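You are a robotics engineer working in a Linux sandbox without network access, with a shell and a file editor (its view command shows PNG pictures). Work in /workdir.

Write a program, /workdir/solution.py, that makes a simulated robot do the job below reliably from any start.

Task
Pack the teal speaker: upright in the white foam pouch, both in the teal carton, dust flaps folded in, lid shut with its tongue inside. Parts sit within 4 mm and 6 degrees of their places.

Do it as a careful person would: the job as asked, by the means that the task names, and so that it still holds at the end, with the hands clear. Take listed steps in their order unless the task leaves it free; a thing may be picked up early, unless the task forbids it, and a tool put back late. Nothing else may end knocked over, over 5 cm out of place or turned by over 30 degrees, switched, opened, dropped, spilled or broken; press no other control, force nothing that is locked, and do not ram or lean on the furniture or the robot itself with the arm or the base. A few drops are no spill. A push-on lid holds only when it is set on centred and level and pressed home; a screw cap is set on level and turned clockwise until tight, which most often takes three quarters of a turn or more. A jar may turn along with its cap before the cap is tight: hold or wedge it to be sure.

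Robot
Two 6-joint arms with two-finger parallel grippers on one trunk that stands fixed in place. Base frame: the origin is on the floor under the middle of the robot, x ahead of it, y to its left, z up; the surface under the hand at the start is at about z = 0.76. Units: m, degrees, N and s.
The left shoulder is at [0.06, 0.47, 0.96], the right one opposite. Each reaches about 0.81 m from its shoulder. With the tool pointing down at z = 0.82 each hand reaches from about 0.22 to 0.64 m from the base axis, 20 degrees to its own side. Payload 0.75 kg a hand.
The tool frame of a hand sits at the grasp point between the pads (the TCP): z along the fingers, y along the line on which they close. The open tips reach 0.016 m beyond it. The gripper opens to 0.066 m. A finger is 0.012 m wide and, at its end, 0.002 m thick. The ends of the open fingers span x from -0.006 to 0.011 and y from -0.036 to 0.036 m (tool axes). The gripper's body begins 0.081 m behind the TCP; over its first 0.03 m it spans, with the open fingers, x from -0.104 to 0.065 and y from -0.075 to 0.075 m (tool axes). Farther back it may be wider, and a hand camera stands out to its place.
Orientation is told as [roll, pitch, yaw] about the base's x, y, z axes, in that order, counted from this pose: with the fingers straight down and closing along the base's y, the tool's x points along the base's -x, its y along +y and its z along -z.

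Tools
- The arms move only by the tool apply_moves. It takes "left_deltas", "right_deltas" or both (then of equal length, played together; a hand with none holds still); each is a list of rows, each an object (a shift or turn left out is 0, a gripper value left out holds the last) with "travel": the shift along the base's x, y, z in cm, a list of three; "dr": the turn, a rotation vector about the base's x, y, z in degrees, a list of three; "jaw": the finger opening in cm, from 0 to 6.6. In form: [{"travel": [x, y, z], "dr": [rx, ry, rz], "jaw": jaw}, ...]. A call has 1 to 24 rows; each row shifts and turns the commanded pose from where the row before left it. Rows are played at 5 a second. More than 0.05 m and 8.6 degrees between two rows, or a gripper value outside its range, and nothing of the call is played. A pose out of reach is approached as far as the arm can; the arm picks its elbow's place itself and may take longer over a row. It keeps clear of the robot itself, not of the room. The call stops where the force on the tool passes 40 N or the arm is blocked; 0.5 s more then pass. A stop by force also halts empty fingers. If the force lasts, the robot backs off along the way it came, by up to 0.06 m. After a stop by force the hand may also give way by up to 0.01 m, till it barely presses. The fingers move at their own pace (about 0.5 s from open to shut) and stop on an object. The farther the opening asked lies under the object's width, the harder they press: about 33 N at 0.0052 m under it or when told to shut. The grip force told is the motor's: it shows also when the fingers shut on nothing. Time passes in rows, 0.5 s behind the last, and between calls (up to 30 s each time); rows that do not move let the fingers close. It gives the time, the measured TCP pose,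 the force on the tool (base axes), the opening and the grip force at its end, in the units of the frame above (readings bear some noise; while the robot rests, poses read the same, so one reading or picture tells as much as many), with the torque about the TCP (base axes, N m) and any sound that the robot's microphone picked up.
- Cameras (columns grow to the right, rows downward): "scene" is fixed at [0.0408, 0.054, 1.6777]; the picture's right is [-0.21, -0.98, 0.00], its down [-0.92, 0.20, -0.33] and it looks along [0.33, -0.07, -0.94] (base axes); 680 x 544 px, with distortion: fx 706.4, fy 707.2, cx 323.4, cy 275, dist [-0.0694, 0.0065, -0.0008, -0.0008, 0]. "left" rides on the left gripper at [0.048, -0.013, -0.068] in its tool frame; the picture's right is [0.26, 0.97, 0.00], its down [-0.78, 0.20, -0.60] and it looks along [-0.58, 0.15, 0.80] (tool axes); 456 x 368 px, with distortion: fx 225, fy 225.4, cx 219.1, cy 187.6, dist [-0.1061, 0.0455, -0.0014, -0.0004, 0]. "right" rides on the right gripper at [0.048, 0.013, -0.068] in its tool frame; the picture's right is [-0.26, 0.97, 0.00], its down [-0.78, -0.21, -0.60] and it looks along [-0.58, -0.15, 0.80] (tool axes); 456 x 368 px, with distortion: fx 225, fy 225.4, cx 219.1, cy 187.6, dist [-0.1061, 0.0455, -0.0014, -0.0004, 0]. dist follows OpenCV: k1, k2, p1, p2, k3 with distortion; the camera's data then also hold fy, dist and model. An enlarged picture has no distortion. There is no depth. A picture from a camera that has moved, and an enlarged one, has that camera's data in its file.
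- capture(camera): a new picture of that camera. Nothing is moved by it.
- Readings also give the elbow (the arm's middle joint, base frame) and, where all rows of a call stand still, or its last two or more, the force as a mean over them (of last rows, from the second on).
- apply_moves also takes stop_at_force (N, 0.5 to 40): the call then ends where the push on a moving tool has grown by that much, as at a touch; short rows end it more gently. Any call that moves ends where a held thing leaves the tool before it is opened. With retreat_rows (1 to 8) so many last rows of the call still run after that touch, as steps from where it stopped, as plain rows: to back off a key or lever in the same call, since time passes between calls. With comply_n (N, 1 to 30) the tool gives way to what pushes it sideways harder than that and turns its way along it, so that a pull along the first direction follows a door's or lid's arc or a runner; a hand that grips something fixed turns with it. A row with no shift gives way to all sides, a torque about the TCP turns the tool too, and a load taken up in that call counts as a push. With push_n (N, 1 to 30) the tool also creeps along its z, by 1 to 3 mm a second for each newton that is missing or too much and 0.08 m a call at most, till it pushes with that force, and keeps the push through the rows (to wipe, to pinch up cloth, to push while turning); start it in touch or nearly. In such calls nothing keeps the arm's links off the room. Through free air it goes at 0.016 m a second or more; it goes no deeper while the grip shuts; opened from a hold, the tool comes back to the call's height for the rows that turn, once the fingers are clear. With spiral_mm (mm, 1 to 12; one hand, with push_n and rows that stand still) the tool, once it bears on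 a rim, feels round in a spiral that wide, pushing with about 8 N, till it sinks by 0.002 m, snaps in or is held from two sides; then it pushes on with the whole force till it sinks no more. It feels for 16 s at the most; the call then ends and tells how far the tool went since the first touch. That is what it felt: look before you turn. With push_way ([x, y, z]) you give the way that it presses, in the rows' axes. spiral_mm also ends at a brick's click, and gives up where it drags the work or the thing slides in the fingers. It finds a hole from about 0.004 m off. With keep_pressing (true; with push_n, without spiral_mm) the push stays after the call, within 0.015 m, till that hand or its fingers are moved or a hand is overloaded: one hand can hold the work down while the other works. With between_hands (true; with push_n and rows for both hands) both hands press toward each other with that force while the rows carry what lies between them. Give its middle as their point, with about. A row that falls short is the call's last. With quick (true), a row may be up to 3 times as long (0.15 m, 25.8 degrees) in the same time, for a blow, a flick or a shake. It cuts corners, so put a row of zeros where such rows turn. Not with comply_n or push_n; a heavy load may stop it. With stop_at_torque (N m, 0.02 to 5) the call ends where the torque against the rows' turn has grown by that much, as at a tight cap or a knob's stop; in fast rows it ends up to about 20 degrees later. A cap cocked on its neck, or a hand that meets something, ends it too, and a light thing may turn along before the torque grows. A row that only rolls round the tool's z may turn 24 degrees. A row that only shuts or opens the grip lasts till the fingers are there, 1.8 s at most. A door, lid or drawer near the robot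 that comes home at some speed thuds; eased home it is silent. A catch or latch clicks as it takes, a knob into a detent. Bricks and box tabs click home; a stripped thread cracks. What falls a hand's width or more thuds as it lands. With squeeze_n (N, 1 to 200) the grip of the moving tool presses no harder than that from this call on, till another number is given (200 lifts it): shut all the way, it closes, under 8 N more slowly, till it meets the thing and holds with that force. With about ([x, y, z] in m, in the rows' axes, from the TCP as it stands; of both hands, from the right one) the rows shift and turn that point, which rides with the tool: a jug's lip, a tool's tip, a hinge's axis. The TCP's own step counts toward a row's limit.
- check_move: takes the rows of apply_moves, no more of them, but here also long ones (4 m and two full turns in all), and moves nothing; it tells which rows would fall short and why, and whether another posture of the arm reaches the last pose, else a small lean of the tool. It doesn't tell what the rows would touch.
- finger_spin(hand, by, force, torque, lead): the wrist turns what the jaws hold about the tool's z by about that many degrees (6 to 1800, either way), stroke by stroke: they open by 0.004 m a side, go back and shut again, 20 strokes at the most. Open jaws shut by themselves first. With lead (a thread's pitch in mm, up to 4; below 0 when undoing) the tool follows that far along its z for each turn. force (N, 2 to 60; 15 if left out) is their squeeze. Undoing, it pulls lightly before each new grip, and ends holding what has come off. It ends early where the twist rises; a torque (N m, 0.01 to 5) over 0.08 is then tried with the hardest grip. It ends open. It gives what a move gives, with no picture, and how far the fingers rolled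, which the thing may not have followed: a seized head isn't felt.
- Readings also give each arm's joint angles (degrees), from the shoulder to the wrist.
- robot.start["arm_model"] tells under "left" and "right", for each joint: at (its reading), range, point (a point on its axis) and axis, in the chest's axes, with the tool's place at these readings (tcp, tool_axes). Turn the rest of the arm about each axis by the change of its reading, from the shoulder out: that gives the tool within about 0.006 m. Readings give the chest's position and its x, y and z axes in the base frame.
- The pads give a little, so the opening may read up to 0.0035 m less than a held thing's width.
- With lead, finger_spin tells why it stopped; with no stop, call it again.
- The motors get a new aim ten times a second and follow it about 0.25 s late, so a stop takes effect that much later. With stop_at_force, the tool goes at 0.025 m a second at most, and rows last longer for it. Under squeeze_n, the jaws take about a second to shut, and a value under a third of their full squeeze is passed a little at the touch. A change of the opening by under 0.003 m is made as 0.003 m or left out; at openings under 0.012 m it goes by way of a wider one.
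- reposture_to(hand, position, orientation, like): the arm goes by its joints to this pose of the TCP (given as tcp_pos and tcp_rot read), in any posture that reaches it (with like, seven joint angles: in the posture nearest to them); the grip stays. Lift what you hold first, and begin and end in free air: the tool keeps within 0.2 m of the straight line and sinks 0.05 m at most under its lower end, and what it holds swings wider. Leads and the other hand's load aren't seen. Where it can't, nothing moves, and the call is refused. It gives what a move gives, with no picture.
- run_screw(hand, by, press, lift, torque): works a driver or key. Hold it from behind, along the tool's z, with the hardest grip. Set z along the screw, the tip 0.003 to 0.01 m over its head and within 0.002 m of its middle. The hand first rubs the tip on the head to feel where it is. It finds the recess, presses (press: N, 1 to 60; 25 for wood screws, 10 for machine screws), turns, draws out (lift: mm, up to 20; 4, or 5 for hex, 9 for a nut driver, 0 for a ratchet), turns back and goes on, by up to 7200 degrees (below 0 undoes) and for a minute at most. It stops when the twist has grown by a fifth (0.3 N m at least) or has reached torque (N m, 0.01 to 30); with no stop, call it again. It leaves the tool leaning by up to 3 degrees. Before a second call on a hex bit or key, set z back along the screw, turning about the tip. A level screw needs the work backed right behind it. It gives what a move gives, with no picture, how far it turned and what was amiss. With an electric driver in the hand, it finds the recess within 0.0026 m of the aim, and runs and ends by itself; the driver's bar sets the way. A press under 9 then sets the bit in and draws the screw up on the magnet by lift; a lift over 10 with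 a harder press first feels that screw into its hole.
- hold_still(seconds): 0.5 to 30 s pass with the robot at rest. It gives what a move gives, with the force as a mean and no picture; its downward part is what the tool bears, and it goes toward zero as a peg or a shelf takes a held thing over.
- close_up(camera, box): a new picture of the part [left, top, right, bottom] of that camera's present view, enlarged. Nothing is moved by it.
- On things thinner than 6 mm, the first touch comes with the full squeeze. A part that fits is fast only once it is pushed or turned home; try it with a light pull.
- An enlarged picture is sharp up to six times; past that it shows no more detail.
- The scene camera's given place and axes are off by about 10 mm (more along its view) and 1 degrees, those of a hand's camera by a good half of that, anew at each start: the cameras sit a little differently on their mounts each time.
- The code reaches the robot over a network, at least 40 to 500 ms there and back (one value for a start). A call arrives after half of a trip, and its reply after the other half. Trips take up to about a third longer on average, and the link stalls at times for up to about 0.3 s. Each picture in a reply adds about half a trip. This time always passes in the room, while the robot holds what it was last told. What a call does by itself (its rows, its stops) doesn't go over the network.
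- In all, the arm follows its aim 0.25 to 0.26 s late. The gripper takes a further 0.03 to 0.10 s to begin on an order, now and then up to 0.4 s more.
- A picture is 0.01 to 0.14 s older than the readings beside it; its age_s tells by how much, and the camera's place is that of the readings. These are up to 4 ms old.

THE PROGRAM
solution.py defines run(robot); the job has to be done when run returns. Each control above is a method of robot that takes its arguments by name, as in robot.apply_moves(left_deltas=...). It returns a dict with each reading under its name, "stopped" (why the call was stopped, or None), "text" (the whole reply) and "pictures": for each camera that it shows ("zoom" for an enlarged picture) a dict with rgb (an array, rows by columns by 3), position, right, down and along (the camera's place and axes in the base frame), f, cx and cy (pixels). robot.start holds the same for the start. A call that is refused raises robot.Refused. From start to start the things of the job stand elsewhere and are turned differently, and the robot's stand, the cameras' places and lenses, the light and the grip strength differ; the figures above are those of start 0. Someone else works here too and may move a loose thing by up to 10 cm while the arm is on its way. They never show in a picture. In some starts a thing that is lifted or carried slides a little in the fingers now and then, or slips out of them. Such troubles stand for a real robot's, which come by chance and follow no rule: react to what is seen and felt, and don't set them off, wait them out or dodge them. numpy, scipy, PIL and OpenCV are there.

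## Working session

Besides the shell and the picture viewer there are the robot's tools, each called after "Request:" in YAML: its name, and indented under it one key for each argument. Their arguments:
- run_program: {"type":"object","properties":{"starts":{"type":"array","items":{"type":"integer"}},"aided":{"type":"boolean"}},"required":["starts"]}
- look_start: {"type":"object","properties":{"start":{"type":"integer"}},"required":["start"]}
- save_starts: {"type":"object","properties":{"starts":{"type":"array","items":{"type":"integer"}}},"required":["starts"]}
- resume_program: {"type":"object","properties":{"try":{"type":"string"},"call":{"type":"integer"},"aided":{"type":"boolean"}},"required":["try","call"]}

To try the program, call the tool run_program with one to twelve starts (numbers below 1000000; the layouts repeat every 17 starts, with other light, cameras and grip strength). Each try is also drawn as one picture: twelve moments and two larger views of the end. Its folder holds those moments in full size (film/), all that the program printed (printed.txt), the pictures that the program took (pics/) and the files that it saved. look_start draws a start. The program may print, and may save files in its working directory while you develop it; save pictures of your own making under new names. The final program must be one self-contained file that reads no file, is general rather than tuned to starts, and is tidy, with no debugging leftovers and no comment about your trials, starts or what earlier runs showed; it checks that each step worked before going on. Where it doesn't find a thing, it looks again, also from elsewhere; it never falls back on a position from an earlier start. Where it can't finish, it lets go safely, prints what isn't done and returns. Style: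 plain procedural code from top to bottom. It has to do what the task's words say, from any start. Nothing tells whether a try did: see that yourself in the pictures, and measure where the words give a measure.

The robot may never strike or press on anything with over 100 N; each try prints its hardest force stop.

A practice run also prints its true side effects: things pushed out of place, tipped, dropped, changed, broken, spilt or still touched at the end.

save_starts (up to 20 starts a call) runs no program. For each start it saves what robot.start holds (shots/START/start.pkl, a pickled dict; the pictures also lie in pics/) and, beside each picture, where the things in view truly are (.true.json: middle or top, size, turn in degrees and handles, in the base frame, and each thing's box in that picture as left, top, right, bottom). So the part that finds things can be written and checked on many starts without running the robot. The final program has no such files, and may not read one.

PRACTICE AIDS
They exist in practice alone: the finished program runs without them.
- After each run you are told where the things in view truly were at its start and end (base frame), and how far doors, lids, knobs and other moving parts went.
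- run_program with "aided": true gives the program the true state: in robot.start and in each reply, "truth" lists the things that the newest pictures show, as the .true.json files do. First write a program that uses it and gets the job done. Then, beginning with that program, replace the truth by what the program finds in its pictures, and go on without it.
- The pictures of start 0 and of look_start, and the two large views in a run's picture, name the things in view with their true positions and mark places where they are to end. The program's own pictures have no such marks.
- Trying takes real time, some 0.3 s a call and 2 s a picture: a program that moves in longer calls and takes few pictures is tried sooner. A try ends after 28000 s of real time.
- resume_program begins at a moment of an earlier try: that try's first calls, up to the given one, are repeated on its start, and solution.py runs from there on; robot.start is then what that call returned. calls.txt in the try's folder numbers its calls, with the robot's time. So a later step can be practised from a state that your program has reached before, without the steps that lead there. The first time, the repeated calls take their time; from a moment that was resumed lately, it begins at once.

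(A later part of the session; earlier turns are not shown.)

```bash
cd /workdir; wc -l src/*.py; cat src/a_base.py src/d_arm.py
```

```text
   87 src/a_base.py
  116 src/b_shapes.py
  230 src/c_vision.py
  216 src/d_arm.py
  261 src/e_look.py
  196 src/f_plan.py
  179 src/g_carry.py
  240 src/h_fold.py
  129 src/z_run.py
 1654 total
"""Pack the teal speaker into the foam pouch and the teal carton, and shut the carton.

The things are found by fitting their outlines to pictures. Each hand calibrates itself
from its own camera before it touches anything, and every step is checked by a new look.
Poses are 4x4 matrices, lengths are in metres and angles in radians.
"""
import itertools

import cv2
import numpy as np
from numpy.linalg import inv, norm
from scipy.optimize import least_squares
from scipy.spatial.transform import Rotation

DEG = np.pi / 180
TABLE = 0.76


class Trouble(Exception):
    """A step did not go as meant; the job goes on from a new look at the bench."""


# ---------------------------------------------------------------- geometry

def rx(a):
    c, s = np.cos(a), np.sin(a)
    return np.array([[1, 0, 0], [0, c, -s], [0, s, c]])


def ry(a):
    c, s = np.cos(a), np.sin(a)
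    return np.array([[c, 0, s], [0, 1, 0], [-s, 0, c]])


def rz(a):
    c, s = np.cos(a), np.sin(a)
    return np.array([[c, -s, 0], [s, c, 0], [0, 0, 1]])


def frame(R=np.eye(3), p=(0, 0, 0)):
    T = np.eye(4)
    T[:3, :3], T[:3, 3] = R, p
    return T


def shift(x=0, y=0, z=0):
    return frame(p=(x, y, z))


def apply(T, points):
    return np.asarray(points) @ T[:3, :3].T + T[:3, 3]


def unit(v):
    return v / np.maximum(norm(v, axis=-1, keepdims=True), 1e-12)


def turn(vector):
    return Rotation.from_rotvec(vector).as_matrix()


def from_six(x):
    return frame(turn(x[3:]), x[:3])


def to_six(T):
    return np.r_[T[:3, 3], Rotation.from_matrix(T[:3, :3]).as_rotvec()]


def blend(A, B, u):
    step = to_six(inv(A) @ B)
    return A @ from_six(u * step)


def yaw_of(T):
    return np.arctan2(T[1, 0] - T[0, 1], T[0, 0] + T[1, 1])


def tilt_of(T):
    return np.arccos(np.clip(T[2, 2], -1, 1))


def levelled(T, height):
    """The pose stood upright about the point at that height on its axis."""
    return frame(rz(yaw_of(T)), apply(T, [0, 0, height]) - [0, 0, height])


# ---------------------------------------------------------------- arms
# The joints' readings are off by constant angles ('offset'), and the camera sits off its
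# given place ('mount'). Both are found from pictures. 'hand' poses are true ones.

DOWN = np.diag([-1.0, 1.0, -1.0])
TOOL_AXES = ry(-np.pi / 2) @ DOWN
PLAY = np.array([0.30, 0.78, 0.42, 0.10, 0.12, 0.26]) * DEG     # half the friction's dead band
SAG = np.array([0, -0.9, -0.65, 0, 0, 0]) * DEG                 # how far the joints give under the arm's weight
LOWEST = np.array([-170, -100, 26, -170, 15, -171]) * DEG
HIGHEST = np.array([170, 66, 165, 170, 122, 171]) * DEG
EASY_ELBOW = 45 * DEG                                           # a straighter arm is unsteady
OVER_ALL = 0.21                                                 # a height over all things


def forward(arm, q):
    upper, fore, tool, crank = arm['links']
    R = rz(q[0]) @ ry(q[1] + q[2] - np.pi / 2)
    wrist = arm['shoulder'] + (rz(q[0]) @ ry(q[1] + crank))[:, 2] * upper + R[:, 0] * fore
    R = R @ rx(q[3]) @ ry(q[4]) @ rx(q[5]) @ TOOL_AXES
    return frame(R, wrist + tool * R[:, 2])


def inverse(arm, T):
    """The joint angles for a tool pose; out of reach, the arm comes out stretched."""
    upper, fore, tool, crank = arm['links']
    w = T[:3, 3] - tool * T[:3, 2] - arm['shoulder']
    d = min(norm(w), upper + fore - 1e-6)
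    waist = np.arctan2(w[1], w[0])
    lift = np.arctan2(norm(w[:2]), w[2]) - np.arccos((upper**2 + d * d - fore**2) / (2 * upper * d)) - crank
    elbow = np.arccos((d * d - upper**2 - fore**2) / (2 * upper * fore)) + crank
    M = (rz(waist) @ ry(lift + elbow - np.pi / 2)).T @ T[:3, :3] @ TOOL_AXES.T
    return np.array([waist, lift, elbow, np.arctan2(M[1, 0], -M[2, 0]), np.arccos(np.clip(M[0, 0], -1, 1)),
                     np.arctan2(M[0, 1], M[0, 2])])


def tool_read(reply, side):
    R = Rotation.from_euler('xyz', reply[side + '_tcp_rot'], degrees=True).as_matrix()
    return frame(R @ DOWN, reply[side + '_tcp_pos'])


def new_arm(robot, side):
    model, chest = robot.start['arm_model'][side], np.array(robot.start['chest position'])
    shoulder, elbow, wrist = (np.array(model['point'][i]) for i in (1, 3, 5))
    crank = np.arctan2(norm((elbow - shoulder)[:2]) * np.sign((elbow - shoulder)[:2] @ (wrist - shoulder)[:2]),
                       (elbow - shoulder)[2]) - model['at'][1] * DEG
    tool, lens = tool_read(robot.start, side), robot.start['pictures'][side]
    given = inv(tool) @ camera_of(lens)
    arm = dict(robot=robot, side=side, shoulder=np.round(chest + shoulder, 3), lens=lens,
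               links=(norm(elbow - shoulder), norm(wrist - elbow), norm(model['tcp'] - wrist), crank),
               given=given, mount=given, offset=np.zeros(6), trim=np.eye(4), views=[], ready=False, held=None,
               shut=False, brightest=0, sag=SAG, gap=robot.start[side + '_grip_width'])
    arm['q'] = inverse(arm, tool)
    arm['aim'] = forward(arm, arm['q'] + SAG)
    if norm(to_six(frame(DOWN) @ tool)[3:]) < 2.5 * DEG:        # told to point straight down, the hand sags a little
        arm['aim'][:3, :3] = DOWN
    return arm


def hand(arm, q=None):
    return forward(arm, (arm['q'] if q is None else q) + arm['offset']) @ arm['trim']


def joints_for(arm, H):
    return inverse(arm, H @ inv(arm['trim'])) - arm['offset']


def reaches(arm, H, spare=0):
    q = joints_for(arm, H)
    return bool((q > LOWEST + spare).all() and (q < HIGHEST - spare).all())


def drive(arm, path, jaw=None, touching=False, rest=0, **options):
    """Play a path of joint angles, then so many rows of rest.

    The command leads each moving joint by its friction, and by the sag that earlier moves showed.
    """
    side, start = arm['side'], arm['q']
    rows, aim, expected, way = [], arm['aim'], start, np.zeros(6)
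    for q in path:
        gone = q - expected
        way = np.sign(gone) * ((np.abs(gone) > 0.05 * DEG) | (gone * way > 0))
        last, aim, expected = aim, forward(arm, q + arm['sag'] + way * PLAY), expected + np.abs(way) * gone
        step = to_six(inv(last) @ aim)
        count = int(max(norm(step[:3]) / 0.048, norm(step[3:]) / (8.4 * DEG))) + 1
        travel, spin = last[:3, :3] @ step[:3] * 100 / count, last[:3, :3] @ step[3:] / DEG / count
        rows += [dict(travel=travel.tolist(), dr=spin.tolist()) for _ in range(count)]
    rows += [{} for _ in range(rest if rows else max(rest, 1))]
    if jaw is not None:
        rows[0]['jaw'], arm['shut'] = jaw * 100, jaw == 0
    for first in range(0, len(rows), 24):
        reply = arm['robot'].apply_moves(**{side + '_deltas': rows[first:first + 24]}, **options)
        if reply['stopped']:
            break
    tool = tool_read(reply, side)
    arm.update(q=inverse(arm, tool), gap=reply[side + '_grip_width'], aim=tool if reply['stopped'] else aim)
    if reply['stopped']:
        if 'left the tool' in reply['stopped']:
            forget_load(arm)
        raise Trouble('the %s arm was stopped: %s' % (side, reply['stopped']))
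    if not touching:
        trust = np.interp(np.abs(expected - start).max(), [2 * DEG, 20 * DEG], [0.5, 0.9])
        arm['sag'] = np.clip(arm['sag'] + trust * (expected - arm['q']), -5 * DEG, 5 * DEG)
    return reply


def forget_load(arm):
    if arm['held'] and arm['held']['name'] == 'pouch':
        reshape(arm['held'], FIRST_FORM['pouch'])
    arm['held'] = None


def nudge(arm, step, rows=1, rest=1):
    """Shift the command a little; unlike a new aim, this cannot overshoot."""
    deltas = [dict(travel=(step * 100 / rows).tolist())] * rows + [{}] * rest
    reply = arm['robot'].apply_moves(**{arm['side'] + '_deltas': deltas})
    arm.update(q=inverse(arm, tool_read(reply, arm['side'])), aim=shift(*step) @ arm['aim'])


def eased(count):
    """Shares of a way that begin and end gently."""
    speed = np.minimum(1, np.minimum(np.arange(1, count + 3), np.arange(count + 2, 0, -1)) / 3)
    return np.cumsum(speed) / speed.sum()


def line_to(arm, H, step, start=None):
    """Joint angles along a straight line to the pose H, with the wrist kept within its range."""
    qa = arm['q'] if start is None else joints_for(arm, start)
    qb = joints_for(arm, H)
    A, B = hand(arm, np.r_[qa[:5], 0]), hand(arm, np.r_[qb[:5], 0])
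    length = max(norm(B[:3, 3] - A[:3, 3]) / step, np.abs(qb - qa).max() / (250 * DEG * step))
    path = []
    for u in eased(int(length) + 1) if length > 0.05 else ():
        spin = (1 - u) * qa[5] + u * qb[5]
        q = joints_for(arm, blend(A, B, u))
        path.append(np.r_[q[:5], spin + q[5]])
    return path


def move(arm, poses, step=0.03, **options):
    """Go in straight lines through some poses."""
    path = []
    for start, H in zip([None, *poses], poses):
        path += line_to(arm, H, step, start)
    return drive(arm, path, **options)


def settle(arm, H, point, within=0.0008, below=0.005):
    """Correct by the readings till that point of the hand is in its place.

    Small misses are left to the wrist, whose joints have the least friction.
    """
    for _ in range(6):
        now = hand(arm)
        miss, twist = apply(H, point) - apply(now, point), yaw_of(H @ inv(now))
        wrist = apply(now, [0, 0, -arm['links'][2]])
        lever = apply(now, point) - wrist
        swing = turn(np.cross(lever, miss * [1, 1, 0]) / (lever @ lever) - twist * unit(lever))
        goal = frame(swing, wrist) @ frame(p=-wrist) @ now
        if not -0.0025 < miss[2] < below or tilt_of(H @ inv(goal)) > 1.2 * DEG:
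            goal = shift(z=-np.clip(miss[2], 0, below) * (miss[2] < below)) @ H
        elif norm(miss[:2]) < within and abs(twist) < 0.5 * DEG:
            break
        drive(arm, [joints_for(arm, goal)], rest=1)


def set_jaw(arm, gap, **options):
    return drive(arm, [], jaw=gap, touching=True, rest=2, **options)


def leaned(arm, H, point, most, elbow=LOWEST[2]):
    """The pose leaned about a point of the hand till the elbow is bent that far, or None."""
    pivot = apply(H, point)
    axis = unit(np.cross(pivot - arm['shoulder'], [0, 0, 1]))
    for lean in np.linspace(0, most, int(most / (1.5 * DEG)) + 2):
        pose = frame(turn(lean * axis), pivot) @ frame(p=-pivot) @ H
        if joints_for(arm, pose)[2] > elbow:
            return pose if reaches(arm, pose) else None
    return None


def within_reach(arm, H, point, most):
    """The pose, leaned by a share of the allowed angle for a steady arm, or by all of it for reach."""
    for share, elbow in ((0.5, EASY_ELBOW), (0.7, 35 * DEG), (1, LOWEST[2])):
        pose = leaned(arm, H, point, share * most, elbow)
        if pose is not None:
            return pose
    raise Trouble('the %s arm does not reach its work' % arm['side'])


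def lowest_point(arm):
    """The foot of what the hand holds, or else its fingertips."""
    return arm['hold'][:3, 3] if arm['held'] else TIP


def lifted(arm, H, height):
    """The pose raised till its lowest point is that high over the bench."""
    point = lowest_point(arm)
    H = shift(z=max(0, TABLE + height - apply(H, point)[2])) @ H
    pose = leaned(arm, H, point, 40 * DEG, 32 * DEG)
    return H if pose is None else pose


def drawn_back(arm, distance):
    """The hand's pose drawn back along its fingers."""
    return lifted(arm, hand(arm) @ shift(z=-distance), 0)


def park(arm):
    """Take the hand out of the way and out of the scene camera's view of the work."""
    H = frame(DOWN, [0.30, 0.50 * np.sign(arm['shoulder'][1]), 1.05])
    if norm(hand(arm)[:3, 3] - H[:3, 3]) > 0.03:
        low = apply(hand(arm), lowest_point(arm))[2] < TABLE + OVER_ALL - 0.02
        back = drawn_back(arm, 0.06 * (low and not arm['held']))
        move(arm, [back, lifted(arm, back, OVER_ALL), H], step=0.025 if arm['held'] else 0.045)
```

```bash
cd /workdir; cat src/g_carry.py src/z_run.py
```

```text
# ---------------------------------------------------------------- picking and placing

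CARRY_HEIGHTS = (0.11, 0.135, 0.16, 0.19)
SEAT = 0.004                                                         # the height of a container's floor
OPENING = {'speaker': WIDE, 'pouch': WIDE, 'carton': 0.026}
CLEARANCE = {'speaker': 0.006, 'pouch': 0.002, 'carton': 0.008}      # beside each open finger
LIFT = {'speaker': 0.02, 'pouch': 0.02, 'carton': 0.006}             # over the free bench
RELEASE = {'speaker': 0.057, 'pouch': WIDE, 'carton': 0.020}
OVER_RIM = {'pouch': 0.004, 'carton': 0.0075}                        # fingers that open lower would wedge


def travel(arm, things, H, heights, **options):
    """Go to the pose H at the lowest of some heights that clears the things."""
    points = obstacles(things)
    for height in heights:
        via = [lifted(arm, hand(arm), height), lifted(arm, H, height)]
        if all(room_for(arm, points, hand(arm, q)) > 0.01 for q in line_to(arm, via[1], 0.015, via[0])):
            break
    move(arm, [*via, H], step=0.025 if arm['held'] else 0.035, **options)


def lower(arm, above, H, point, aside=np.inf):
    """Go down from one pose to another; come back and return False if the hand stays high or strays aside."""
    now, sag = hand(arm), arm['sag']
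    goal = frame((now @ inv(above))[:3, :3], apply(H, point)) @ frame(p=-apply(H, point)) @ H
    for _ in range(2):
        move(arm, [goal], step=0.012)
        miss = apply(hand(arm), point) - apply(H, point)
        if abs(miss @ H[:3, 1]) > aside:
            break
        if miss[2] < 0.006:
            return True
    arm['sag'] = sag
    move(arm, [now])
    return False


def pick(arm, things, name, hold):
    """Take a thing so that it has the pose 'hold' in the hand."""
    thing, entry = things[name], GRIP_DEPTH[name] + 0.006

    def over(rise, lean):
        return within_reach(arm, shift(z=rise) @ thing['pose'] @ inv(hold), TIP, lean * DEG)

    for _ in range(4):
        view_from_above(arm, things, name, yaw_of(thing['pose'] @ inv(hold) @ frame(DOWN)), doubt=0.03)
        if room(obstacles(things, but=[name]), over(0, 8), HAND_BOXES) < 0.001:
            raise Trouble('there is no room for the hand round the %s' % name)
        seen = thing['pose']
        move(arm, [over(entry + 0.015, 16)], jaw=OPENING[name])
        look(arm, things, name, doubt=0.008, needed=name != 'carton')
        if norm((thing['pose'] - seen)[:2, 3]) > 0.008:
            continue
        above, astride = over(entry, 10), over(entry - 0.009, 10)
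        move(arm, [above], step=0.015)
        settle(arm, above, TIP, within=0.35 * CLEARANCE[name])
        if lower(arm, above, astride, TIP, CLEARANCE[name]) and lower(arm, astride, over(0, 8), TIP):
            break
    else:
        raise Trouble('the fingers do not get round the %s' % name)
    settle(arm, over(0, 8), TIP, within=0.003 if name == 'carton' else 0.0013, below=0.004)
    set_jaw(arm, 0, squeeze_n=25 if name == 'speaker' or thing['contents'] else 3 if name == 'pouch' else 12)
    arm.update(held=thing, hold=inv(hand(arm)) @ thing['pose'], origin=thing['pose'])
    thing.update(pose=None, touches=thing['touches'] + 1)
    if name == 'pouch' and thing['contents']:
        reshape(thing, [0.92])
    move(arm, [lifted(arm, hand(arm), LIFT[name])], step=0.012)
    check_load(arm)


def let_go(arm):
    """Open the fingers a little and rise; returns the load's last pose."""
    name, pose = arm['held']['name'], hand(arm) @ arm['hold']
    set_jaw(arm, RELEASE[name])
    forget_load(arm)
    move(arm, [lifted(arm, hand(arm), apply(hand(arm), TIP)[2] - TABLE + 0.04)], step=0.015)
    return pose


def load_at(arm, pose, lean):
    return within_reach(arm, pose @ inv(arm['hold']), arm['hold'][:3, 3], lean * DEG)


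def set_down(arm, things, place):
    """Stand the load on the bench."""
    thing, lift = arm['held'], LIFT[arm['held']['name']]
    travel(arm, things, load_at(arm, shift(z=lift) @ place, 10), (lift, *CARRY_HEIGHTS))
    measure_hold(arm, things, hand_picture(arm, np.zeros((0, 3)))[0])
    move(arm, [load_at(arm, shift(z=-0.0015) @ place, 3)], step=0.008, touching=True)
    pose = let_go(arm)
    thing.update(pose=frame(rz(yaw_of(pose)), [*pose[:2, 3], TABLE]), carried=thing['carried'] + 1)
    if not thing['contents']:
        view_from_above(arm, things, thing['name'])
    elif not shows_speaker(arm, things, thing['name']):
        raise Trouble('the speaker is not seen in the %s' % thing['name'])


def side_view(arm, things, container, H):
    """The pose beside H from which the camera best fixes a container's place past the load, and how firmly."""
    thing, points, found = things[container], obstacles(things), [(-np.inf, 0, H)]
    for aside, back, height in itertools.product((-0.115, -0.085, 0.085, 0.115), (-0.035, -0.005, 0.025),
                                                 (0.11, 0.15, 0.19)):
        V = lifted(arm, frame(p=H[:3, :2] @ [back, aside] * [1, 1, 0]) @ H, height)
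        if reaches(arm, V) and room_for(arm, points, V) > 0.012:
            T = inv(V @ arm['mount']) @ thing['pose']
            edges = outline(thing['mesh'], T, in_hand(arm), step=0.005)
            seen = is_strong(edges) & in_view(arm['lens'], pixels(arm['lens'], apply(T, edges['P'])), 12)
            rows = np.c_[edges['N'][:, :2], np.cross(edges['P'], edges['N'])[:, 2] / 0.03][seen]
            firmness = np.sqrt(abs(np.linalg.eigvalsh(rows.T @ rows)[0]))
            found.append((firmness - tilt_of(V @ inv(H)) / (15 * DEG) - 8 * height, firmness, V))
    return max(found, key=lambda entry: entry[0])[1:]


def put_into(arm, things, container):
    """Lower the load into a container till the fingertips are at the rim, and let it go."""
    thing, target, rim = arm['held'], things[container], HEIGHT[container]
    place = way_into([arm], things, thing['name'], container)[3]
    if place is None:
        raise Trouble('the %s arm does not reach the %s' % (arm['side'], container))
    flip = inv(target['pose']) @ place

    def at(height, lean):
        return load_at(arm, target['pose'] @ flip @ shift(z=height), lean)

    def deepest():
        tips = apply(inv(arm['hold']), TIP + [(-0.005, 0, 0), (0.005, 0, 0)])
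        return at(rim + OVER_RIM[container] - tips[:, 2].min(), 3)

    firmness, beside = side_view(arm, things, container, at(rim + 0.018, 15))
    if firmness > 2:
        travel(arm, things, beside, CARRY_HEIGHTS)
        look(arm, things, container, doubt=0.006)
    travel(arm, things, at(rim + 0.018, 15), CARRY_HEIGHTS)
    for _ in range(3):
        if not measure_hold(arm, things, hand_picture(arm, np.zeros((0, 3)))[0]):
            raise Trouble('the %s has moved in the fingers' % thing['name'])
        foot, above = arm['hold'][:3, 3], at(rim + 0.008, 8)
        move(arm, [above])
        settle(arm, above, foot, within=0.0012)
        if lower(arm, above, at(rim - 0.012, 6), foot):
            break
    else:
        raise Trouble('the %s does not enter the %s' % (thing['name'], container))
    target['touches'] += 1
    if not lower(arm, at(rim - 0.012, 6), shift(z=0.004) @ deepest(), foot):
        raise Trouble('the %s sticks in the %s' % (thing['name'], container))
    look(arm, things, container, doubt=0.004, needed=False)
    settle(arm, deepest(), arm['hold'][:3, 3], within=0.001)
    let_go(arm)
    if not is_seated(arm, things, thing['name'], container):
        raise Trouble('the %s is not seen in the %s' % (thing['name'], container))


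def shows_speaker(arm, things, container):
    """Look for the knob and key of a speaker that stands on a container's floor, and note its seat there."""
    pic, T = view_from_above(arm, things, container)
    wrap = [moved(pouch_mesh(FIRST_FORM['pouch']), shift(z=SEAT))] if container == 'carton' else []
    others = in_hand(arm) + [moved(mesh, T) for mesh in (things[container]['mesh'], *wrap)]

    def controls(edges):
        return is_strong(edges) & (np.abs(edges['P'][:, :2]) < [0.03, 0.015]).all(1)

    U, _, quality = best_of(fit(pic, speaker_mesh, T @ shift(z=SEAT * (1 + len(wrap))) @ flip, np.zeros(0), others,
                                STANDING, 0.007, controls) for flip in FLIPS)
    seat = inv(T) @ U
    if quality < 0.55 or norm(seat[:2, 3]) > 0.012:
        return False
    things[container].update(contents=[moved(speaker_mesh(), seat), *wrap], seat=seat)
    return True


def is_seated(arm, things, name, container):
    """See whether a thing sits in its container; if so, it is a part of that from now on."""
    things[name]['pose'] = None
    if shows_speaker(arm, things, container):
        del things[name]
    return name not in things


# ---------------------------------------------------------------- the job

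def distance(arm, thing):
    return norm((thing['pose'][:3, 3] - arm['shoulder'])[:2])


def nearest(arms, thing):
    return min((arm for arm in arms if not arm['held']), key=lambda arm: distance(arm, thing))


def make_ready(arms, arm, things):
    """Clear the way for an arm, and calibrate it if this is its first turn."""
    for other in arms:
        if other is not arm:
            park(other)
    if not arm['ready']:
        names = [name for name in things if name != 'speaker' and things[name]['pose'] is not None]
        get_ready(arm, things, min(names, key=lambda name: distance(arm, things[name]) - 0.15 * (name == 'pouch')))


def withdraw(arms):
    """Open the fingers that hold nothing, and park both hands; the carton is stood down where it is."""
    for arm in arms:
        drive(arm, [], touching=True)
        if arm['held'] and arm['held']['name'] == 'carton':
            move(arm, [shift(z=TABLE - apply(hand(arm), lowest_point(arm))[2]) @ hand(arm)], step=0.01, touching=True)
            let_go(arm)
        if arm['held'] and arm['gap'] < 0.03:
            forget_load(arm)
        if arm['shut'] and not arm['held']:
            set_jaw(arm, min(arm['gap'] + 0.014, WIDE))
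        park(arm)
        if not arm['held'] and arm['gap'] < 0.06:
            set_jaw(arm, WIDE, squeeze_n=200)


def empty_hands(arms, things, area):
    """Set down what a hand still holds, at a free place or else where it came from."""
    for arm in arms:
        if arm['held']:
            place = way_aside([arm], things, area, arm['held']['name'])[3]
            set_down(arm, things, arm['origin'] if place is None else place)


def survey(arms, things, bench, pic):
    """Lay out the work area; the first look of a hand shows the scene camera's error."""
    area, sighted = work_area(pic, things), things['pouch']['pose']
    make_ready(arms, nearest(arms, things['pouch']), things)
    error = (things['pouch']['pose'] - sighted)[:2, 3]
    for name in ('speaker', 'carton'):
        things[name]['pose'] = shift(*error) @ things[name]['pose']
    bench.update(area=area + error, error=error)
    things['carton']['berth'] = frame(rz(5 * DEG), [max(0.35, bench['area'][0, 0] + 0.062), 0.135, TABLE])


def take_stock(robot, arms, things, bench):
    """Find every thing anew, also one that has dropped into its container, and free the hands."""
    withdraw(arms)
    pic = robot.capture(camera='scene')['pictures']['scene']
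    view, first = shift(*bench['error']) @ camera_of(pic), dict(transfers(things)[:1])
    for name in ('carton', 'pouch', 'speaker'):
        thing = things.get(name)
        if thing is None or any(arm['held'] is thing for arm in arms):
            continue
        thing['touches'] += 1
        if name in first and bench['area'] is not None and things[first[name]]['pose'] is not None:
            arm, thing['pose'] = nearest(arms, things[first[name]]), None
            make_ready(arms, arm, things)
            if is_seated(arm, things, name, first[name]):
                continue
        pose = find_on_bench(pic, view, thing)
        thing['pose'] = find_by_hand(arms, thing) if pose is None else pose
        if name == 'pouch' and thing['contents']:
            arm = nearest(arms, thing)
            make_ready(arms, arm, things)
            if not shows_speaker(arm, things, name):
                thing['contents'], things['speaker'] = [], new_thing('speaker')
    if bench['area'] is None:
        survey(arms, things, bench, pic)
    empty_hands(arms, things, bench['area'])


def carry(arms, things, name, arm, hold, goal):
    """Bring a thing into a container, which the hand first measures with its view free, or to a place."""
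    make_ready(arms, arm, things)
    if isinstance(goal, str):
        place = best_way([(0, arm, hold)], obstacles({}), [things[goal]['pose'] @ flip for flip in FLIPS],
                         (HEIGHT[goal], HEIGHT[goal] / 3))[3]
        view_from_above(arm, things, goal, None if place is None else yaw_of(place @ inv(hold) @ frame(DOWN)), 0.03)
        pick(arm, things, name, hold)
        put_into(arm, things, goal)
    else:
        pick(arm, things, name, hold)
        set_down(arm, things, goal)


def pack(arms, things, area):
    """Put the speaker into the pouch and the pouch into the carton, and have that at its berth."""
    carton = things['carton']
    for _ in range(14):
        if not transfers(things) and (at_berth(carton) or carton['form'][LID] < 120 * DEG):
            return
        carry(arms, things, *(centring_move(arms, things) or next_move(arms, things, area)))
    raise Trouble('the things were moved about to no end')


def run(robot):
    arms, things = [new_arm(robot, side) for side in ('left', 'right')], {name: new_thing(name) for name in BUILD}
    bench, done = dict(area=None, error=np.zeros(2)), False
    for _ in range(8):
        try:
            take_stock(robot, arms, things, bench)
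            pack(arms, things, bench['area'])
            for arm in arms[::-1]:
                make_ready(arms, arm, things)
            shut_carton(arms, things)
            done = True
            break
        except (Trouble, robot.Refused) as trouble:
            print('Going on from a new look:', trouble)
    try:
        withdraw(arms)
        empty_hands(arms, things, bench['area'])
        withdraw(arms)
    except (Trouble, robot.Refused) as trouble:
        print('The hands are not clear:', trouble)
    if not done:
        undone = ['the %s is not in the %s' % pair for pair in transfers(things)]
        print('Not done: ' + ', '.join(undone + ['the carton is not shut']))
```

```bash
cd /workdir; cat src/f_plan.py; cat dev/dbg.py
```

```text
# ---------------------------------------------------------------- planning

GRIP_DEPTH = {'speaker': 0.017, 'pouch': 0.020, 'carton': 0.017}
GRIP_LINE = {'speaker': -0.0008, 'pouch': 0, 'carton': 0.0343}     # the carton is held by its front wall
HAND_BOXES = np.array([[(-0.006, -0.041, 0.004), (0.011, 0.041, 0.016)],        # fingers
                       [(-0.013, -0.050, -0.014), (0.014, 0.050, 0.004)],
                       [(-0.023, -0.062, -0.039), (0.019, 0.062, -0.014)],
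                       [(-0.030, -0.075, -0.081), (0.026, 0.075, -0.039)],
                       [(0.020, -0.035, -0.100), (0.085, 0.035, -0.052)],       # camera
                       [(-0.104, -0.075, -0.200), (0.085, 0.075, -0.081)]])     # body


def obstacles(things, but=()):
    points = [apply(thing['pose'], thing['points']) for thing in things.values()
              if thing['pose'] is not None and thing['name'] not in but]
    return np.concatenate(points + [[(0, 0, 1)]])


def room(points, T, boxes):
    """The least distance from some points to boxes that stand at the pose T."""
    P = apply(inv(T), points)[:, None]
    return norm(np.maximum(np.maximum(boxes[:, 0] - P, P - boxes[:, 1]), 0), axis=2).min()


def boxes_of(thing):
    """One box round a thing's body and one round what stands out from its top."""
    V, top = thing['mesh']['V'], HEIGHT[thing['name']]
    body = np.array([*HALF_SIZE[thing['name']], top])
    upper = V[V[:, 2] > top - 0.002]
    return np.array([[body * [-1, -1, 0], body], [upper.min(0), upper.max(0)]])


def room_from_above(points, thing, place):
    """The room round a thing at some place, whatever the heights."""
    return room(points, place, boxes_of(thing) * [1, 1, 0] + [[0, 0, -1], [0, 0, 1]])


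def is_overhung(things, name):
    """Whether the carton's lid or a flap is in the way over a thing."""
    points = obstacles(things, but=[name])
    return room_from_above(points[points[:, 2] > TABLE + 0.11], things[name], things[name]['pose']) < 0.006


def room_for(arm, points, H):
    """The room round a hand at the pose H and round what it holds."""
    load = room(points, H @ arm['hold'], boxes_of(arm['held'])) if arm['held'] else np.inf
    return min(load, room(points, H, HAND_BOXES))


def pose_cost(arm, points, H, point, most):
    """How awkward a working pose is; infinite where it is out of reach or too tight."""
    near = norm(H[:2, 3] - arm['shoulder'][:2]) < 0.7
    pose = leaned(arm, H, point, most, LOWEST[2] + 3 * DEG) if near else None
    gap = -1 if pose is None else room(np.r_[points, points - [0, 0, 0.03]], pose, HAND_BOXES)
    if gap < 0.004 or not reaches(arm, pose, 3 * DEG):
        return np.inf
    q = joints_for(arm, pose)
    return (tilt_of(pose @ inv(H)) / DEG + max(0, 0.02 - gap) / 0.004
            + (max(0, EASY_ELBOW - q[2]) / (7 * DEG)) ** 2 + (q[5] / (120 * DEG)) ** 2)


def grips(arms, things, name):
    """The ways to hold a thing across its width, as (cost, arm, the thing's pose in the hand)."""
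    thing = things[name]
    if thing['pose'] is None:
        return [(0, arm, arm['hold']) for arm in arms if arm['held'] is thing]
    if is_overhung(things, name):
        return []
    points, found = obstacles(things, but=[name]), []
    middle = [0, GRIP_LINE[name], HEIGHT[name] - GRIP_DEPTH[name]]
    pitches = np.array([0, -10, 10] if name == 'carton' else [0, -10, 10, -20, 20]) * DEG
    for arm, flip, pitch in itertools.product(arms, FLIPS, pitches):
        grip = frame(flip[:3, :3] @ ry(pitch) @ DOWN, middle) @ frame(p=-TIP)
        cost = pose_cost(arm, points, thing['pose'] @ grip, TIP, 5 * DEG) + abs(pitch) / (9 * DEG)
        found += [(cost, arm, inv(grip))] if cost < np.inf else []
    return found


def best_way(options, points, places, heights):
    """The cheapest of some grips to bring a thing down at one of some places, as (cost, arm, hold, place)."""
    best = (np.inf, None, None, None)
    for (cost, arm, hold), place in itertools.product(options, places):
        for height, most, weight in zip(heights, (6 * DEG, 1.5 * DEG), (0.4, 1)):
            if cost < best[0]:
                cost += weight * pose_cost(arm, points, place @ shift(z=height) @ inv(hold), hold[:3, 3], most)
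        if cost < best[0]:
            best = (cost, arm, hold, place)
    return best


def way_into(arms, things, name, container):
    rim = HEIGHT[container]
    places = [] if is_overhung(things, container) else [things[container]['pose'] @ flip for flip in FLIPS]
    return best_way(grips(arms, things, name), obstacles(things, but=[name, container]), places,
                    (rim + 0.006, rim + GRIP_DEPTH[name] - HEIGHT[name]))


def transfers(things):
    return [pair for pair in (('speaker', 'pouch'), ('pouch', 'carton')) if pair[0] in things]


def with_pose(things, name, pose):
    return {**things, name: dict(things[name], pose=pose)}


def at_berth(carton):
    """Whether the carton stands where both arms can work on its lid."""
    off = to_six(inv(carton['berth']) @ carton['pose'])
    return norm(off[:2]) < 0.03 and abs(off[5]) < 9 * DEG


def way_to_berth(arms, things):
    carton, points = things['carton'], obstacles(things, but=['carton'])
    free = room_from_above(points, carton, carton['berth']) > 0.012
    return best_way(grips(arms, things, 'carton'), points, [carton['berth']] * int(free), (0.005, 0))


def hitch(arms, things):
    """How awkward the steps that remain are; a next step that no arm can make counts heavily."""
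    cost, most = (min(way_into(arms, things, 'speaker', 'pouch')[0], 60), 8) if 'speaker' in things else (0, 20)
    if not at_berth(things['carton']):
        cost += min(way_to_berth(arms, things)[0] / 4, most)
        things = with_pose(things, 'carton', things['carton']['berth'])
    return cost + (min(way_into(arms, things, 'pouch', 'carton')[0], most) if 'pouch' in things else 0)


def free_places(arms, things, area, name):
    """Free places for a thing on the bench, those that both arms reach well first."""
    points, found = obstacles(things, but=[name]), []
    if name == 'pouch':
        points = np.r_[points, apply(things['carton']['berth'], things['carton']['points'])]
    for yaw in np.arange(0, 360 if name == 'carton' else 180, 30) * DEG:
        half = np.abs(rz(yaw)[:2, :2]) @ HALF_SIZE[name]
        for x, y in itertools.product(*map(np.arange, area[0] + half, area[1] - half, (0.02, 0.02))):
            place = frame(rz(yaw), [x, y, TABLE])
            gap = room_from_above(points, things[name], place)
            far = max(norm((place[:3, 3] - arm['shoulder'])[:2]) for arm in arms)
            if gap > 0.02:
                found.append((max(far, 0.52) + max(0, 0.055 - gap), place))
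    return [place for _, place in sorted(found, key=lambda entry: entry[0])]


def way_aside(arms, things, area, name):
    """The best place to set a thing down for what follows, as (cost, arm, hold, place)."""
    options, points = grips(arms, things, name), obstacles(things, but=[name])
    places = free_places(arms, things, area, name) if options else []
    if name == 'carton' and way_to_berth(arms, things)[1]:
        places.insert(0, things[name]['berth'])
    best, tried = (np.inf, None, None, None), 0
    for place in places:
        cost, arm, hold, place = best_way(options, points, [place @ flip for flip in FLIPS[:1 + (name != 'carton')]],
                                          (0.02, 0))
        if cost < np.inf:
            cost = cost / 2 + hitch(arms, with_pose(things, name, place))
            best, tried = min(best, (cost, arm, hold, place), key=lambda entry: entry[0]), tried + 1
        if tried > (20 if best[0] < 8 else 100):
            break
    return best


def centring_move(arms, things):
    """A move, as below, for a speaker that has come to rest near an end of the pouch, or else None.

    The pouch is let fall a few millimetres with one end low; the speaker then slides towards that end.
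    """
    pouch = things.get('pouch')
    if not pouch or not pouch['contents'] or abs(pouch['seat'][0, 3]) < 0.0023 or pouch['carried'] > 5:
        return None
    slant = np.clip(-pouch['seat'][0, 3] / 0.0003, -12, 12) * DEG
    place = pouch['pose'] @ frame(ry(slant), [0, 0, 0.0075 + HALF_SIZE['pouch'][0] * abs(slant)])
    way = best_way(grips(arms, things, 'pouch'), obstacles(things, but=['pouch']), [place], (0.02, 0))
    return ('pouch', *way[1:]) if way[0] < 15 else None


def next_move(arms, things, area):
    """What to carry next, as (name, arm, hold, goal); the goal is a container's name or a place.

    The carton goes to its berth while it is still empty, so that nothing shifts in it afterwards.
    """
    name, goal = transfers(things)[0] if transfers(things) else (None, 'carton')
    if goal == 'carton' and not at_berth(things['carton']):
        name, cost, (arm, hold, goal) = 'carton', hitch(arms, things), way_to_berth(arms, things)[1:]
    else:
        cost, arm, hold, _ = way_into(arms, things, name, goal)
    if arm and cost < 7:
        return name, arm, hold, goal
    moves = [(hitch(arms, things), name, arm, hold, goal)] if arm else []
    for other in ('pouch', 'speaker', 'carton'):
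        if other in things and all(move[0] > (7 if other == 'pouch' else 12) for move in moves):
            cost, arm, hold, place = way_aside(arms, things, area, other)
            moves += [(cost + 3 + 3 * things[other]['carried'], other, arm, hold, place)] if arm else []
    if not moves:
        raise Trouble('no arm can move the %s on' % name)
    return min(moves, key=lambda entry: entry[0])[1:]


"""Development wrapper: logs truth, calls and fit overlays of main.py."""
import sys, time, pickle, os; sys.path.insert(0, '/workdir')
import numpy as np, cv2
import main as m
from main import *
from PIL import Image
np.set_printoptions(precision=2, suppress=True, linewidth=200)
S = dict(truth={}, n=0, calls=0, out=open('dbg.txt', 'w'), t0=time.time(), fits=[])
NAMES = {'teal carton': 'carton', 'white foam pouch': 'pouch', 'teal speaker': 'speaker', 'left teal dust flap': 'f+', 'right teal dust flap': 'f-', 'teal carton lid': 'lid', 'tongue of the teal carton': 'tongue'}
def log(*a):
    print(f"[{S['calls']}]", *a, file=S['out'], flush=True)
def note(r):
    for t in r.get('truth') or []:
        if t['name'] in NAMES: S['truth'][NAMES[t['name']]] = t
def state(only=None):
    o = []
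    for n, t in sorted(S['truth'].items()):
        if only and n not in only: continue
        o.append(f"{n} {t['now']}" if 'now' in t else f"{n[:3]} {np.round(np.array(t['centre'])*1000).astype(int).tolist()} {t.get('yaw')} t{t.get('tilt')}")
    return ' '.join(o)
FOLDS = ('f+', 'f-', 'lid', 'tongue')
def true_pose(n):
    t = S['truth'][n]; return frame(rz(t['yaw']*DEG), [*t['centre'][:2], t['centre'][2]-t['size'][2]/2])
def six(T): x = to_six(T); return np.r_[x[:3]*1000, x[3:]/DEG]
class TimeUp(Exception): pass
class Proxy:
    def __init__(s, robot): s.r = robot; s.start = robot.start; s.Refused = robot.Refused; note(robot.start)
    def __getattr__(s, k):
        f = getattr(s.r, k)
        def call(**kw):
            r = f(**kw); S['calls'] += 1; note(r); S['clock'] = r.get('clock', S.get('clock', 0)); S['reply'] = r
            extra = [l for l in r['text'].split('\n') if l and not l.startswith(('left_', 'right_', 'chest', 'clock', 'taken', 'left joints', 'right joints', 'truth')) and 'times;' not in l]
            extra = [l for l in extra if not l.startswith('stops so far')]
            if r.get('stopped') or extra: log('  !', k, r.get('stopped'), ' | '.join(extra)[:300])
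            if S['clock'] > S.get('limit', 9e9) and not S.get('over'): S['over'] = True; raise TimeUp()
            return r
        return call
def overlay(pic, mesh, T, others, q):
    img = pic['rgb'].copy()
    try: e = m.outline(mesh, T, others)
    except Exception: return
    for p, s in zip(pixels(pic, apply(T, e['P'])), is_strong(e)):
        if np.abs(p).max() < 3000: cv2.circle(img, tuple(np.round(p*16).astype(int)), 16, (255, 0, 0) if s else (0, 0, 255), -1, cv2.LINE_AA, 4)
    cv2.putText(img, f"{S['n']} c{S['calls']} q{q:.2f}", (4, 16), 0, 0.55, (255, 255, 0), 2)
    Image.fromarray(img).save(f"fit_{S['n']:03d}.jpg", quality=85); S['n'] += 1
_fit = m.fit
def fit(pic, build, T, form, others, *a, **k):
    U, f, q = _fit(pic, build, T, form, others, *a, **k); overlay(pic, build(f), U, others, q); S['q'] = q; S['form'] = f; S.setdefault('qs', []).append(q)
    return U, f, q
m.fit = fit
def wrap(name, before=None, after=None):
    f = getattr(m, name)
    def g(*a, **k):
        x = before(*a, **k) if before else None
        try: r = f(*a, **k)
        except Trouble as e: log('FAIL', name, e, 'fit', S['n']-1, round(S.get('q', 0), 2)); raise
        if after: after(x, r, *a, **k)
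        return r
    setattr(m, name, g); globals()[name] = g
def clock(): return S.get('clock', 0)
def now(): return f't={clock()} real={time.time()-S["t0"]:.0f}'
def after_look(before, r, arm, things, name, *a, **k):
    if r[1] is None: return log('look', arm['side'][0], name, 'fit', S['n']-1, f"q{S['q']:.2f}", 'NONE')
    T = hand(arm) @ arm['mount'] @ r[1]
    log('look', arm['side'][0], name, 'fit', S['n']-1, f"q{S['q']:.2f}", 'change', six(inv(before) @ things[name]['pose'])[[0, 1, 2, 5]].round(1), 'tilt', (T[:2, 2]/DEG).round(1),
        *(('vs truth', ((things[name]['pose']-true_pose(name))[:3, 3]*1000).round(1)) if name in S['truth'] else ()),
        *(('folds', (things[name]['form']/DEG).round(1), state(FOLDS)) if name == 'carton' and not arm['held'] else ()))
wrap('look', lambda arm, things, name, *a, **k: things[name]['pose'], after_look)
wrap('find_fingers', None, lambda x, r, arm: log('fingers', arm['side'][0], f'q{S["q"]:.2f}', six(inv(arm['given']) @ arm['mount'])[:3]))
wrap('find_on_bench', None, lambda x, r, pic, view, thing: log('bench', thing['name'], 'fit', S['n']-1, f"q{S.get('q', 0):.2f}", None if r is None else six(r)[[0, 1, 5]].round(), state([thing['name']])))
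err = lambda arm, H, point: ((apply(hand(arm), point)-apply(H, point))*1000).round(1)
def before_settle(arm, H, point, **k): S['settle'] = (H, point, [err(arm, H, point)])
def after_settle(x, r, arm, H, point, **k): log('  settle', *S.pop('settle')[2], 'turn', six(inv(H) @ hand(arm))[3:].round(1), 'elbow', round(arm['q'][2]/DEG))
wrap('settle', before_settle, after_settle)
wrap('drive', None, lambda x, r, arm, *a, **k: 'settle' in S and S['settle'][2].append(err(arm, *S['settle'][:2])))
wrap('set_jaw', None, lambda x, r, arm, gap, **k: log('  jaw', gap, k, arm['gap'], r.get(arm['side']+'_finger_force'), state(['carton', 'pouch', 'speaker', 'lid', 'tongue'] if len(S['world'][1]) == 1 else ['pouch', 'speaker'])))
wrap('lower', None, lambda x, r, arm, above, H, point, *a: log('  lower', r, err(arm, H, point)))
wrap('measure_hold', lambda arm, *a: arm['hold'], lambda x, r, arm, *a: log('  hold', r, 'fit', S['n']-1, f"q{S['q']:.2f}", 'gap', arm['gap'], 'change', six(inv(x @ shift(z=0.08)) @ arm['hold'] @ shift(z=0.08)).round(1), 'tips', (apply(inv(arm['hold']), TIP)*1000).round(1)))
wrap('next_move', None, lambda x, r, *a: log('== move', r[0], r[1]['side'], 'pitch', round(tilt_of(frame(DOWN) @ r[2])/DEG), r[3] if isinstance(r[3], str) else six(r[3])[[0, 1, 5]].round(), now()))
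def rel(a, b):
    if a not in S['truth'] or b not in S['truth']: return ''
    x = six(inv(true_pose(b)) @ true_pose(a)); return np.r_[x[:3], (x[5]+90) % 180-90].round(1)
wrap('is_seated', None, lambda x, r, arm, things, name, c: log('SEAT', name, r, 'q', np.round(S['qs'][-2:], 2), 'seen', ((things[c]['contents'][0]['V'][:128].mean(0)-speaker_mesh()['V'][:128].mean(0))*1000).round(1) if r else '', 'true', rel('speaker', 'pouch'), rel('pouch', 'carton') if c == 'carton' else ''))
wrap('side_view', None, lambda x, r, *a: log('  side view firmness', round(r[0], 1)))
wrap('nudge', None, lambda x, r, arm, step, **k: log('  nudge', (step*1000).round(1), 'z', round(apply(hand(arm), TIP)[2]*1000-760, 1), state(['lid', 'tongue'])))
wrap('survey', None, lambda x, r, arms, things, bench, pic: log('area', bench['area'].ravel().round(3)*1000, 'error', bench['error']*1000))
def checkpoint(tag):
    arms, things, bench = S['world']
    pickle.dump(([{k: v for k, v in arm.items() if k != 'robot'} for arm in arms], things, bench, S['truth']), open(f"ck_{S['calls']}.pkl", 'wb'))
    log('CK', tag, state(), *(('IN', rel('speaker', 'pouch'), rel('pouch', 'carton')) if len(things) == 1 else ()), now())
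def restore(robot, run, call):
    arms, things, bench, truth = pickle.load(open(f'/workdir/runs/{run}/ck_{call}.pkl', 'rb'))
    S['calls'] = call; S['truth'] = truth; robot = Proxy(robot)
    for arm in arms: arm['robot'] = robot
    S['world'] = arms, things, bench
    return robot, arms, things, bench
wrap('take_stock', lambda robot, arms, things, bench: S.update(world=(arms, things, bench)), lambda x, r, *a: checkpoint('stock'))
for name in ('pick', 'carry', 'fold_flap', 'raise_lid', 'get_behind_lid', 'lower_lid', 'tuck_tongue', 'ease_off', 'shut_lid'):
    wrap(name, None, lambda x, r, *a, name=name, **k: checkpoint(name))
wrap('watch_lid', None, lambda x, r, *a, **k: log('  watch lid', round(r[0]/DEG, 1), 'tips', (r[1]*1000).round(1)))
wrap('push_lid', None, lambda x, r, arm, angle: log('  push', round(angle/DEG, 1), 'tips', (apply(inv(arm['carton']) @ hand(arm), TIP)*1000).round(1), 'F', S['reply'].get(arm['side']+'_force')))
wrap('follow', None, lambda x, r, arm, poses, **k: log('  follow miss', err(arm, poses[-1], TIP), 'elbow', round(arm['q'][2]/DEG), state(['carton', 'lid', 'tongue'])))
wrap('centring_move', None, lambda x, r, *a: r and log('== CENTRE', r[1]['side'], 'slant', round(tilt_of(r[3])/DEG, 1), now()))
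wrap('shows_speaker', None, lambda x, r, arm, things, c: log('  SHOWS', c, r, 'q', np.round(S['qs'][-2:], 2), 'seat', six(things[c]['seat'])[:2].round(1) if r else '', 'true', rel('speaker', 'pouch'), rel('pouch', 'carton') if c == 'carton' else ''))
S['moves'] = open('moves.txt', 'w')
def before_drive(arm, path, *a, **k): return arm['q'].copy(), arm['sag'].copy(), inverse(arm, arm['aim'])
def after_drive(x, r, arm, path, jaw=None, touching=False, rest=0, **k):
    if len(path): print(S['calls'], arm['side'][0], len(path), int(touching), int(bool(arm['held'])), rest, *(np.r_[x[0], x[1], x[2], path[-1], inverse(arm, arm['aim']), arm['q'], path[max(0, len(path)-4)]]/DEG).round(3), file=S['moves'], flush=True)
wrap('drive', before_drive, after_drive)
wrap('get_ready', None, lambda x, r, arm, *a: log('READY', arm['side'][0], 'offset', (arm['offset']/DEG).round(1), 'trim', six(arm['trim']).round(1), len(arm['views'])))
```

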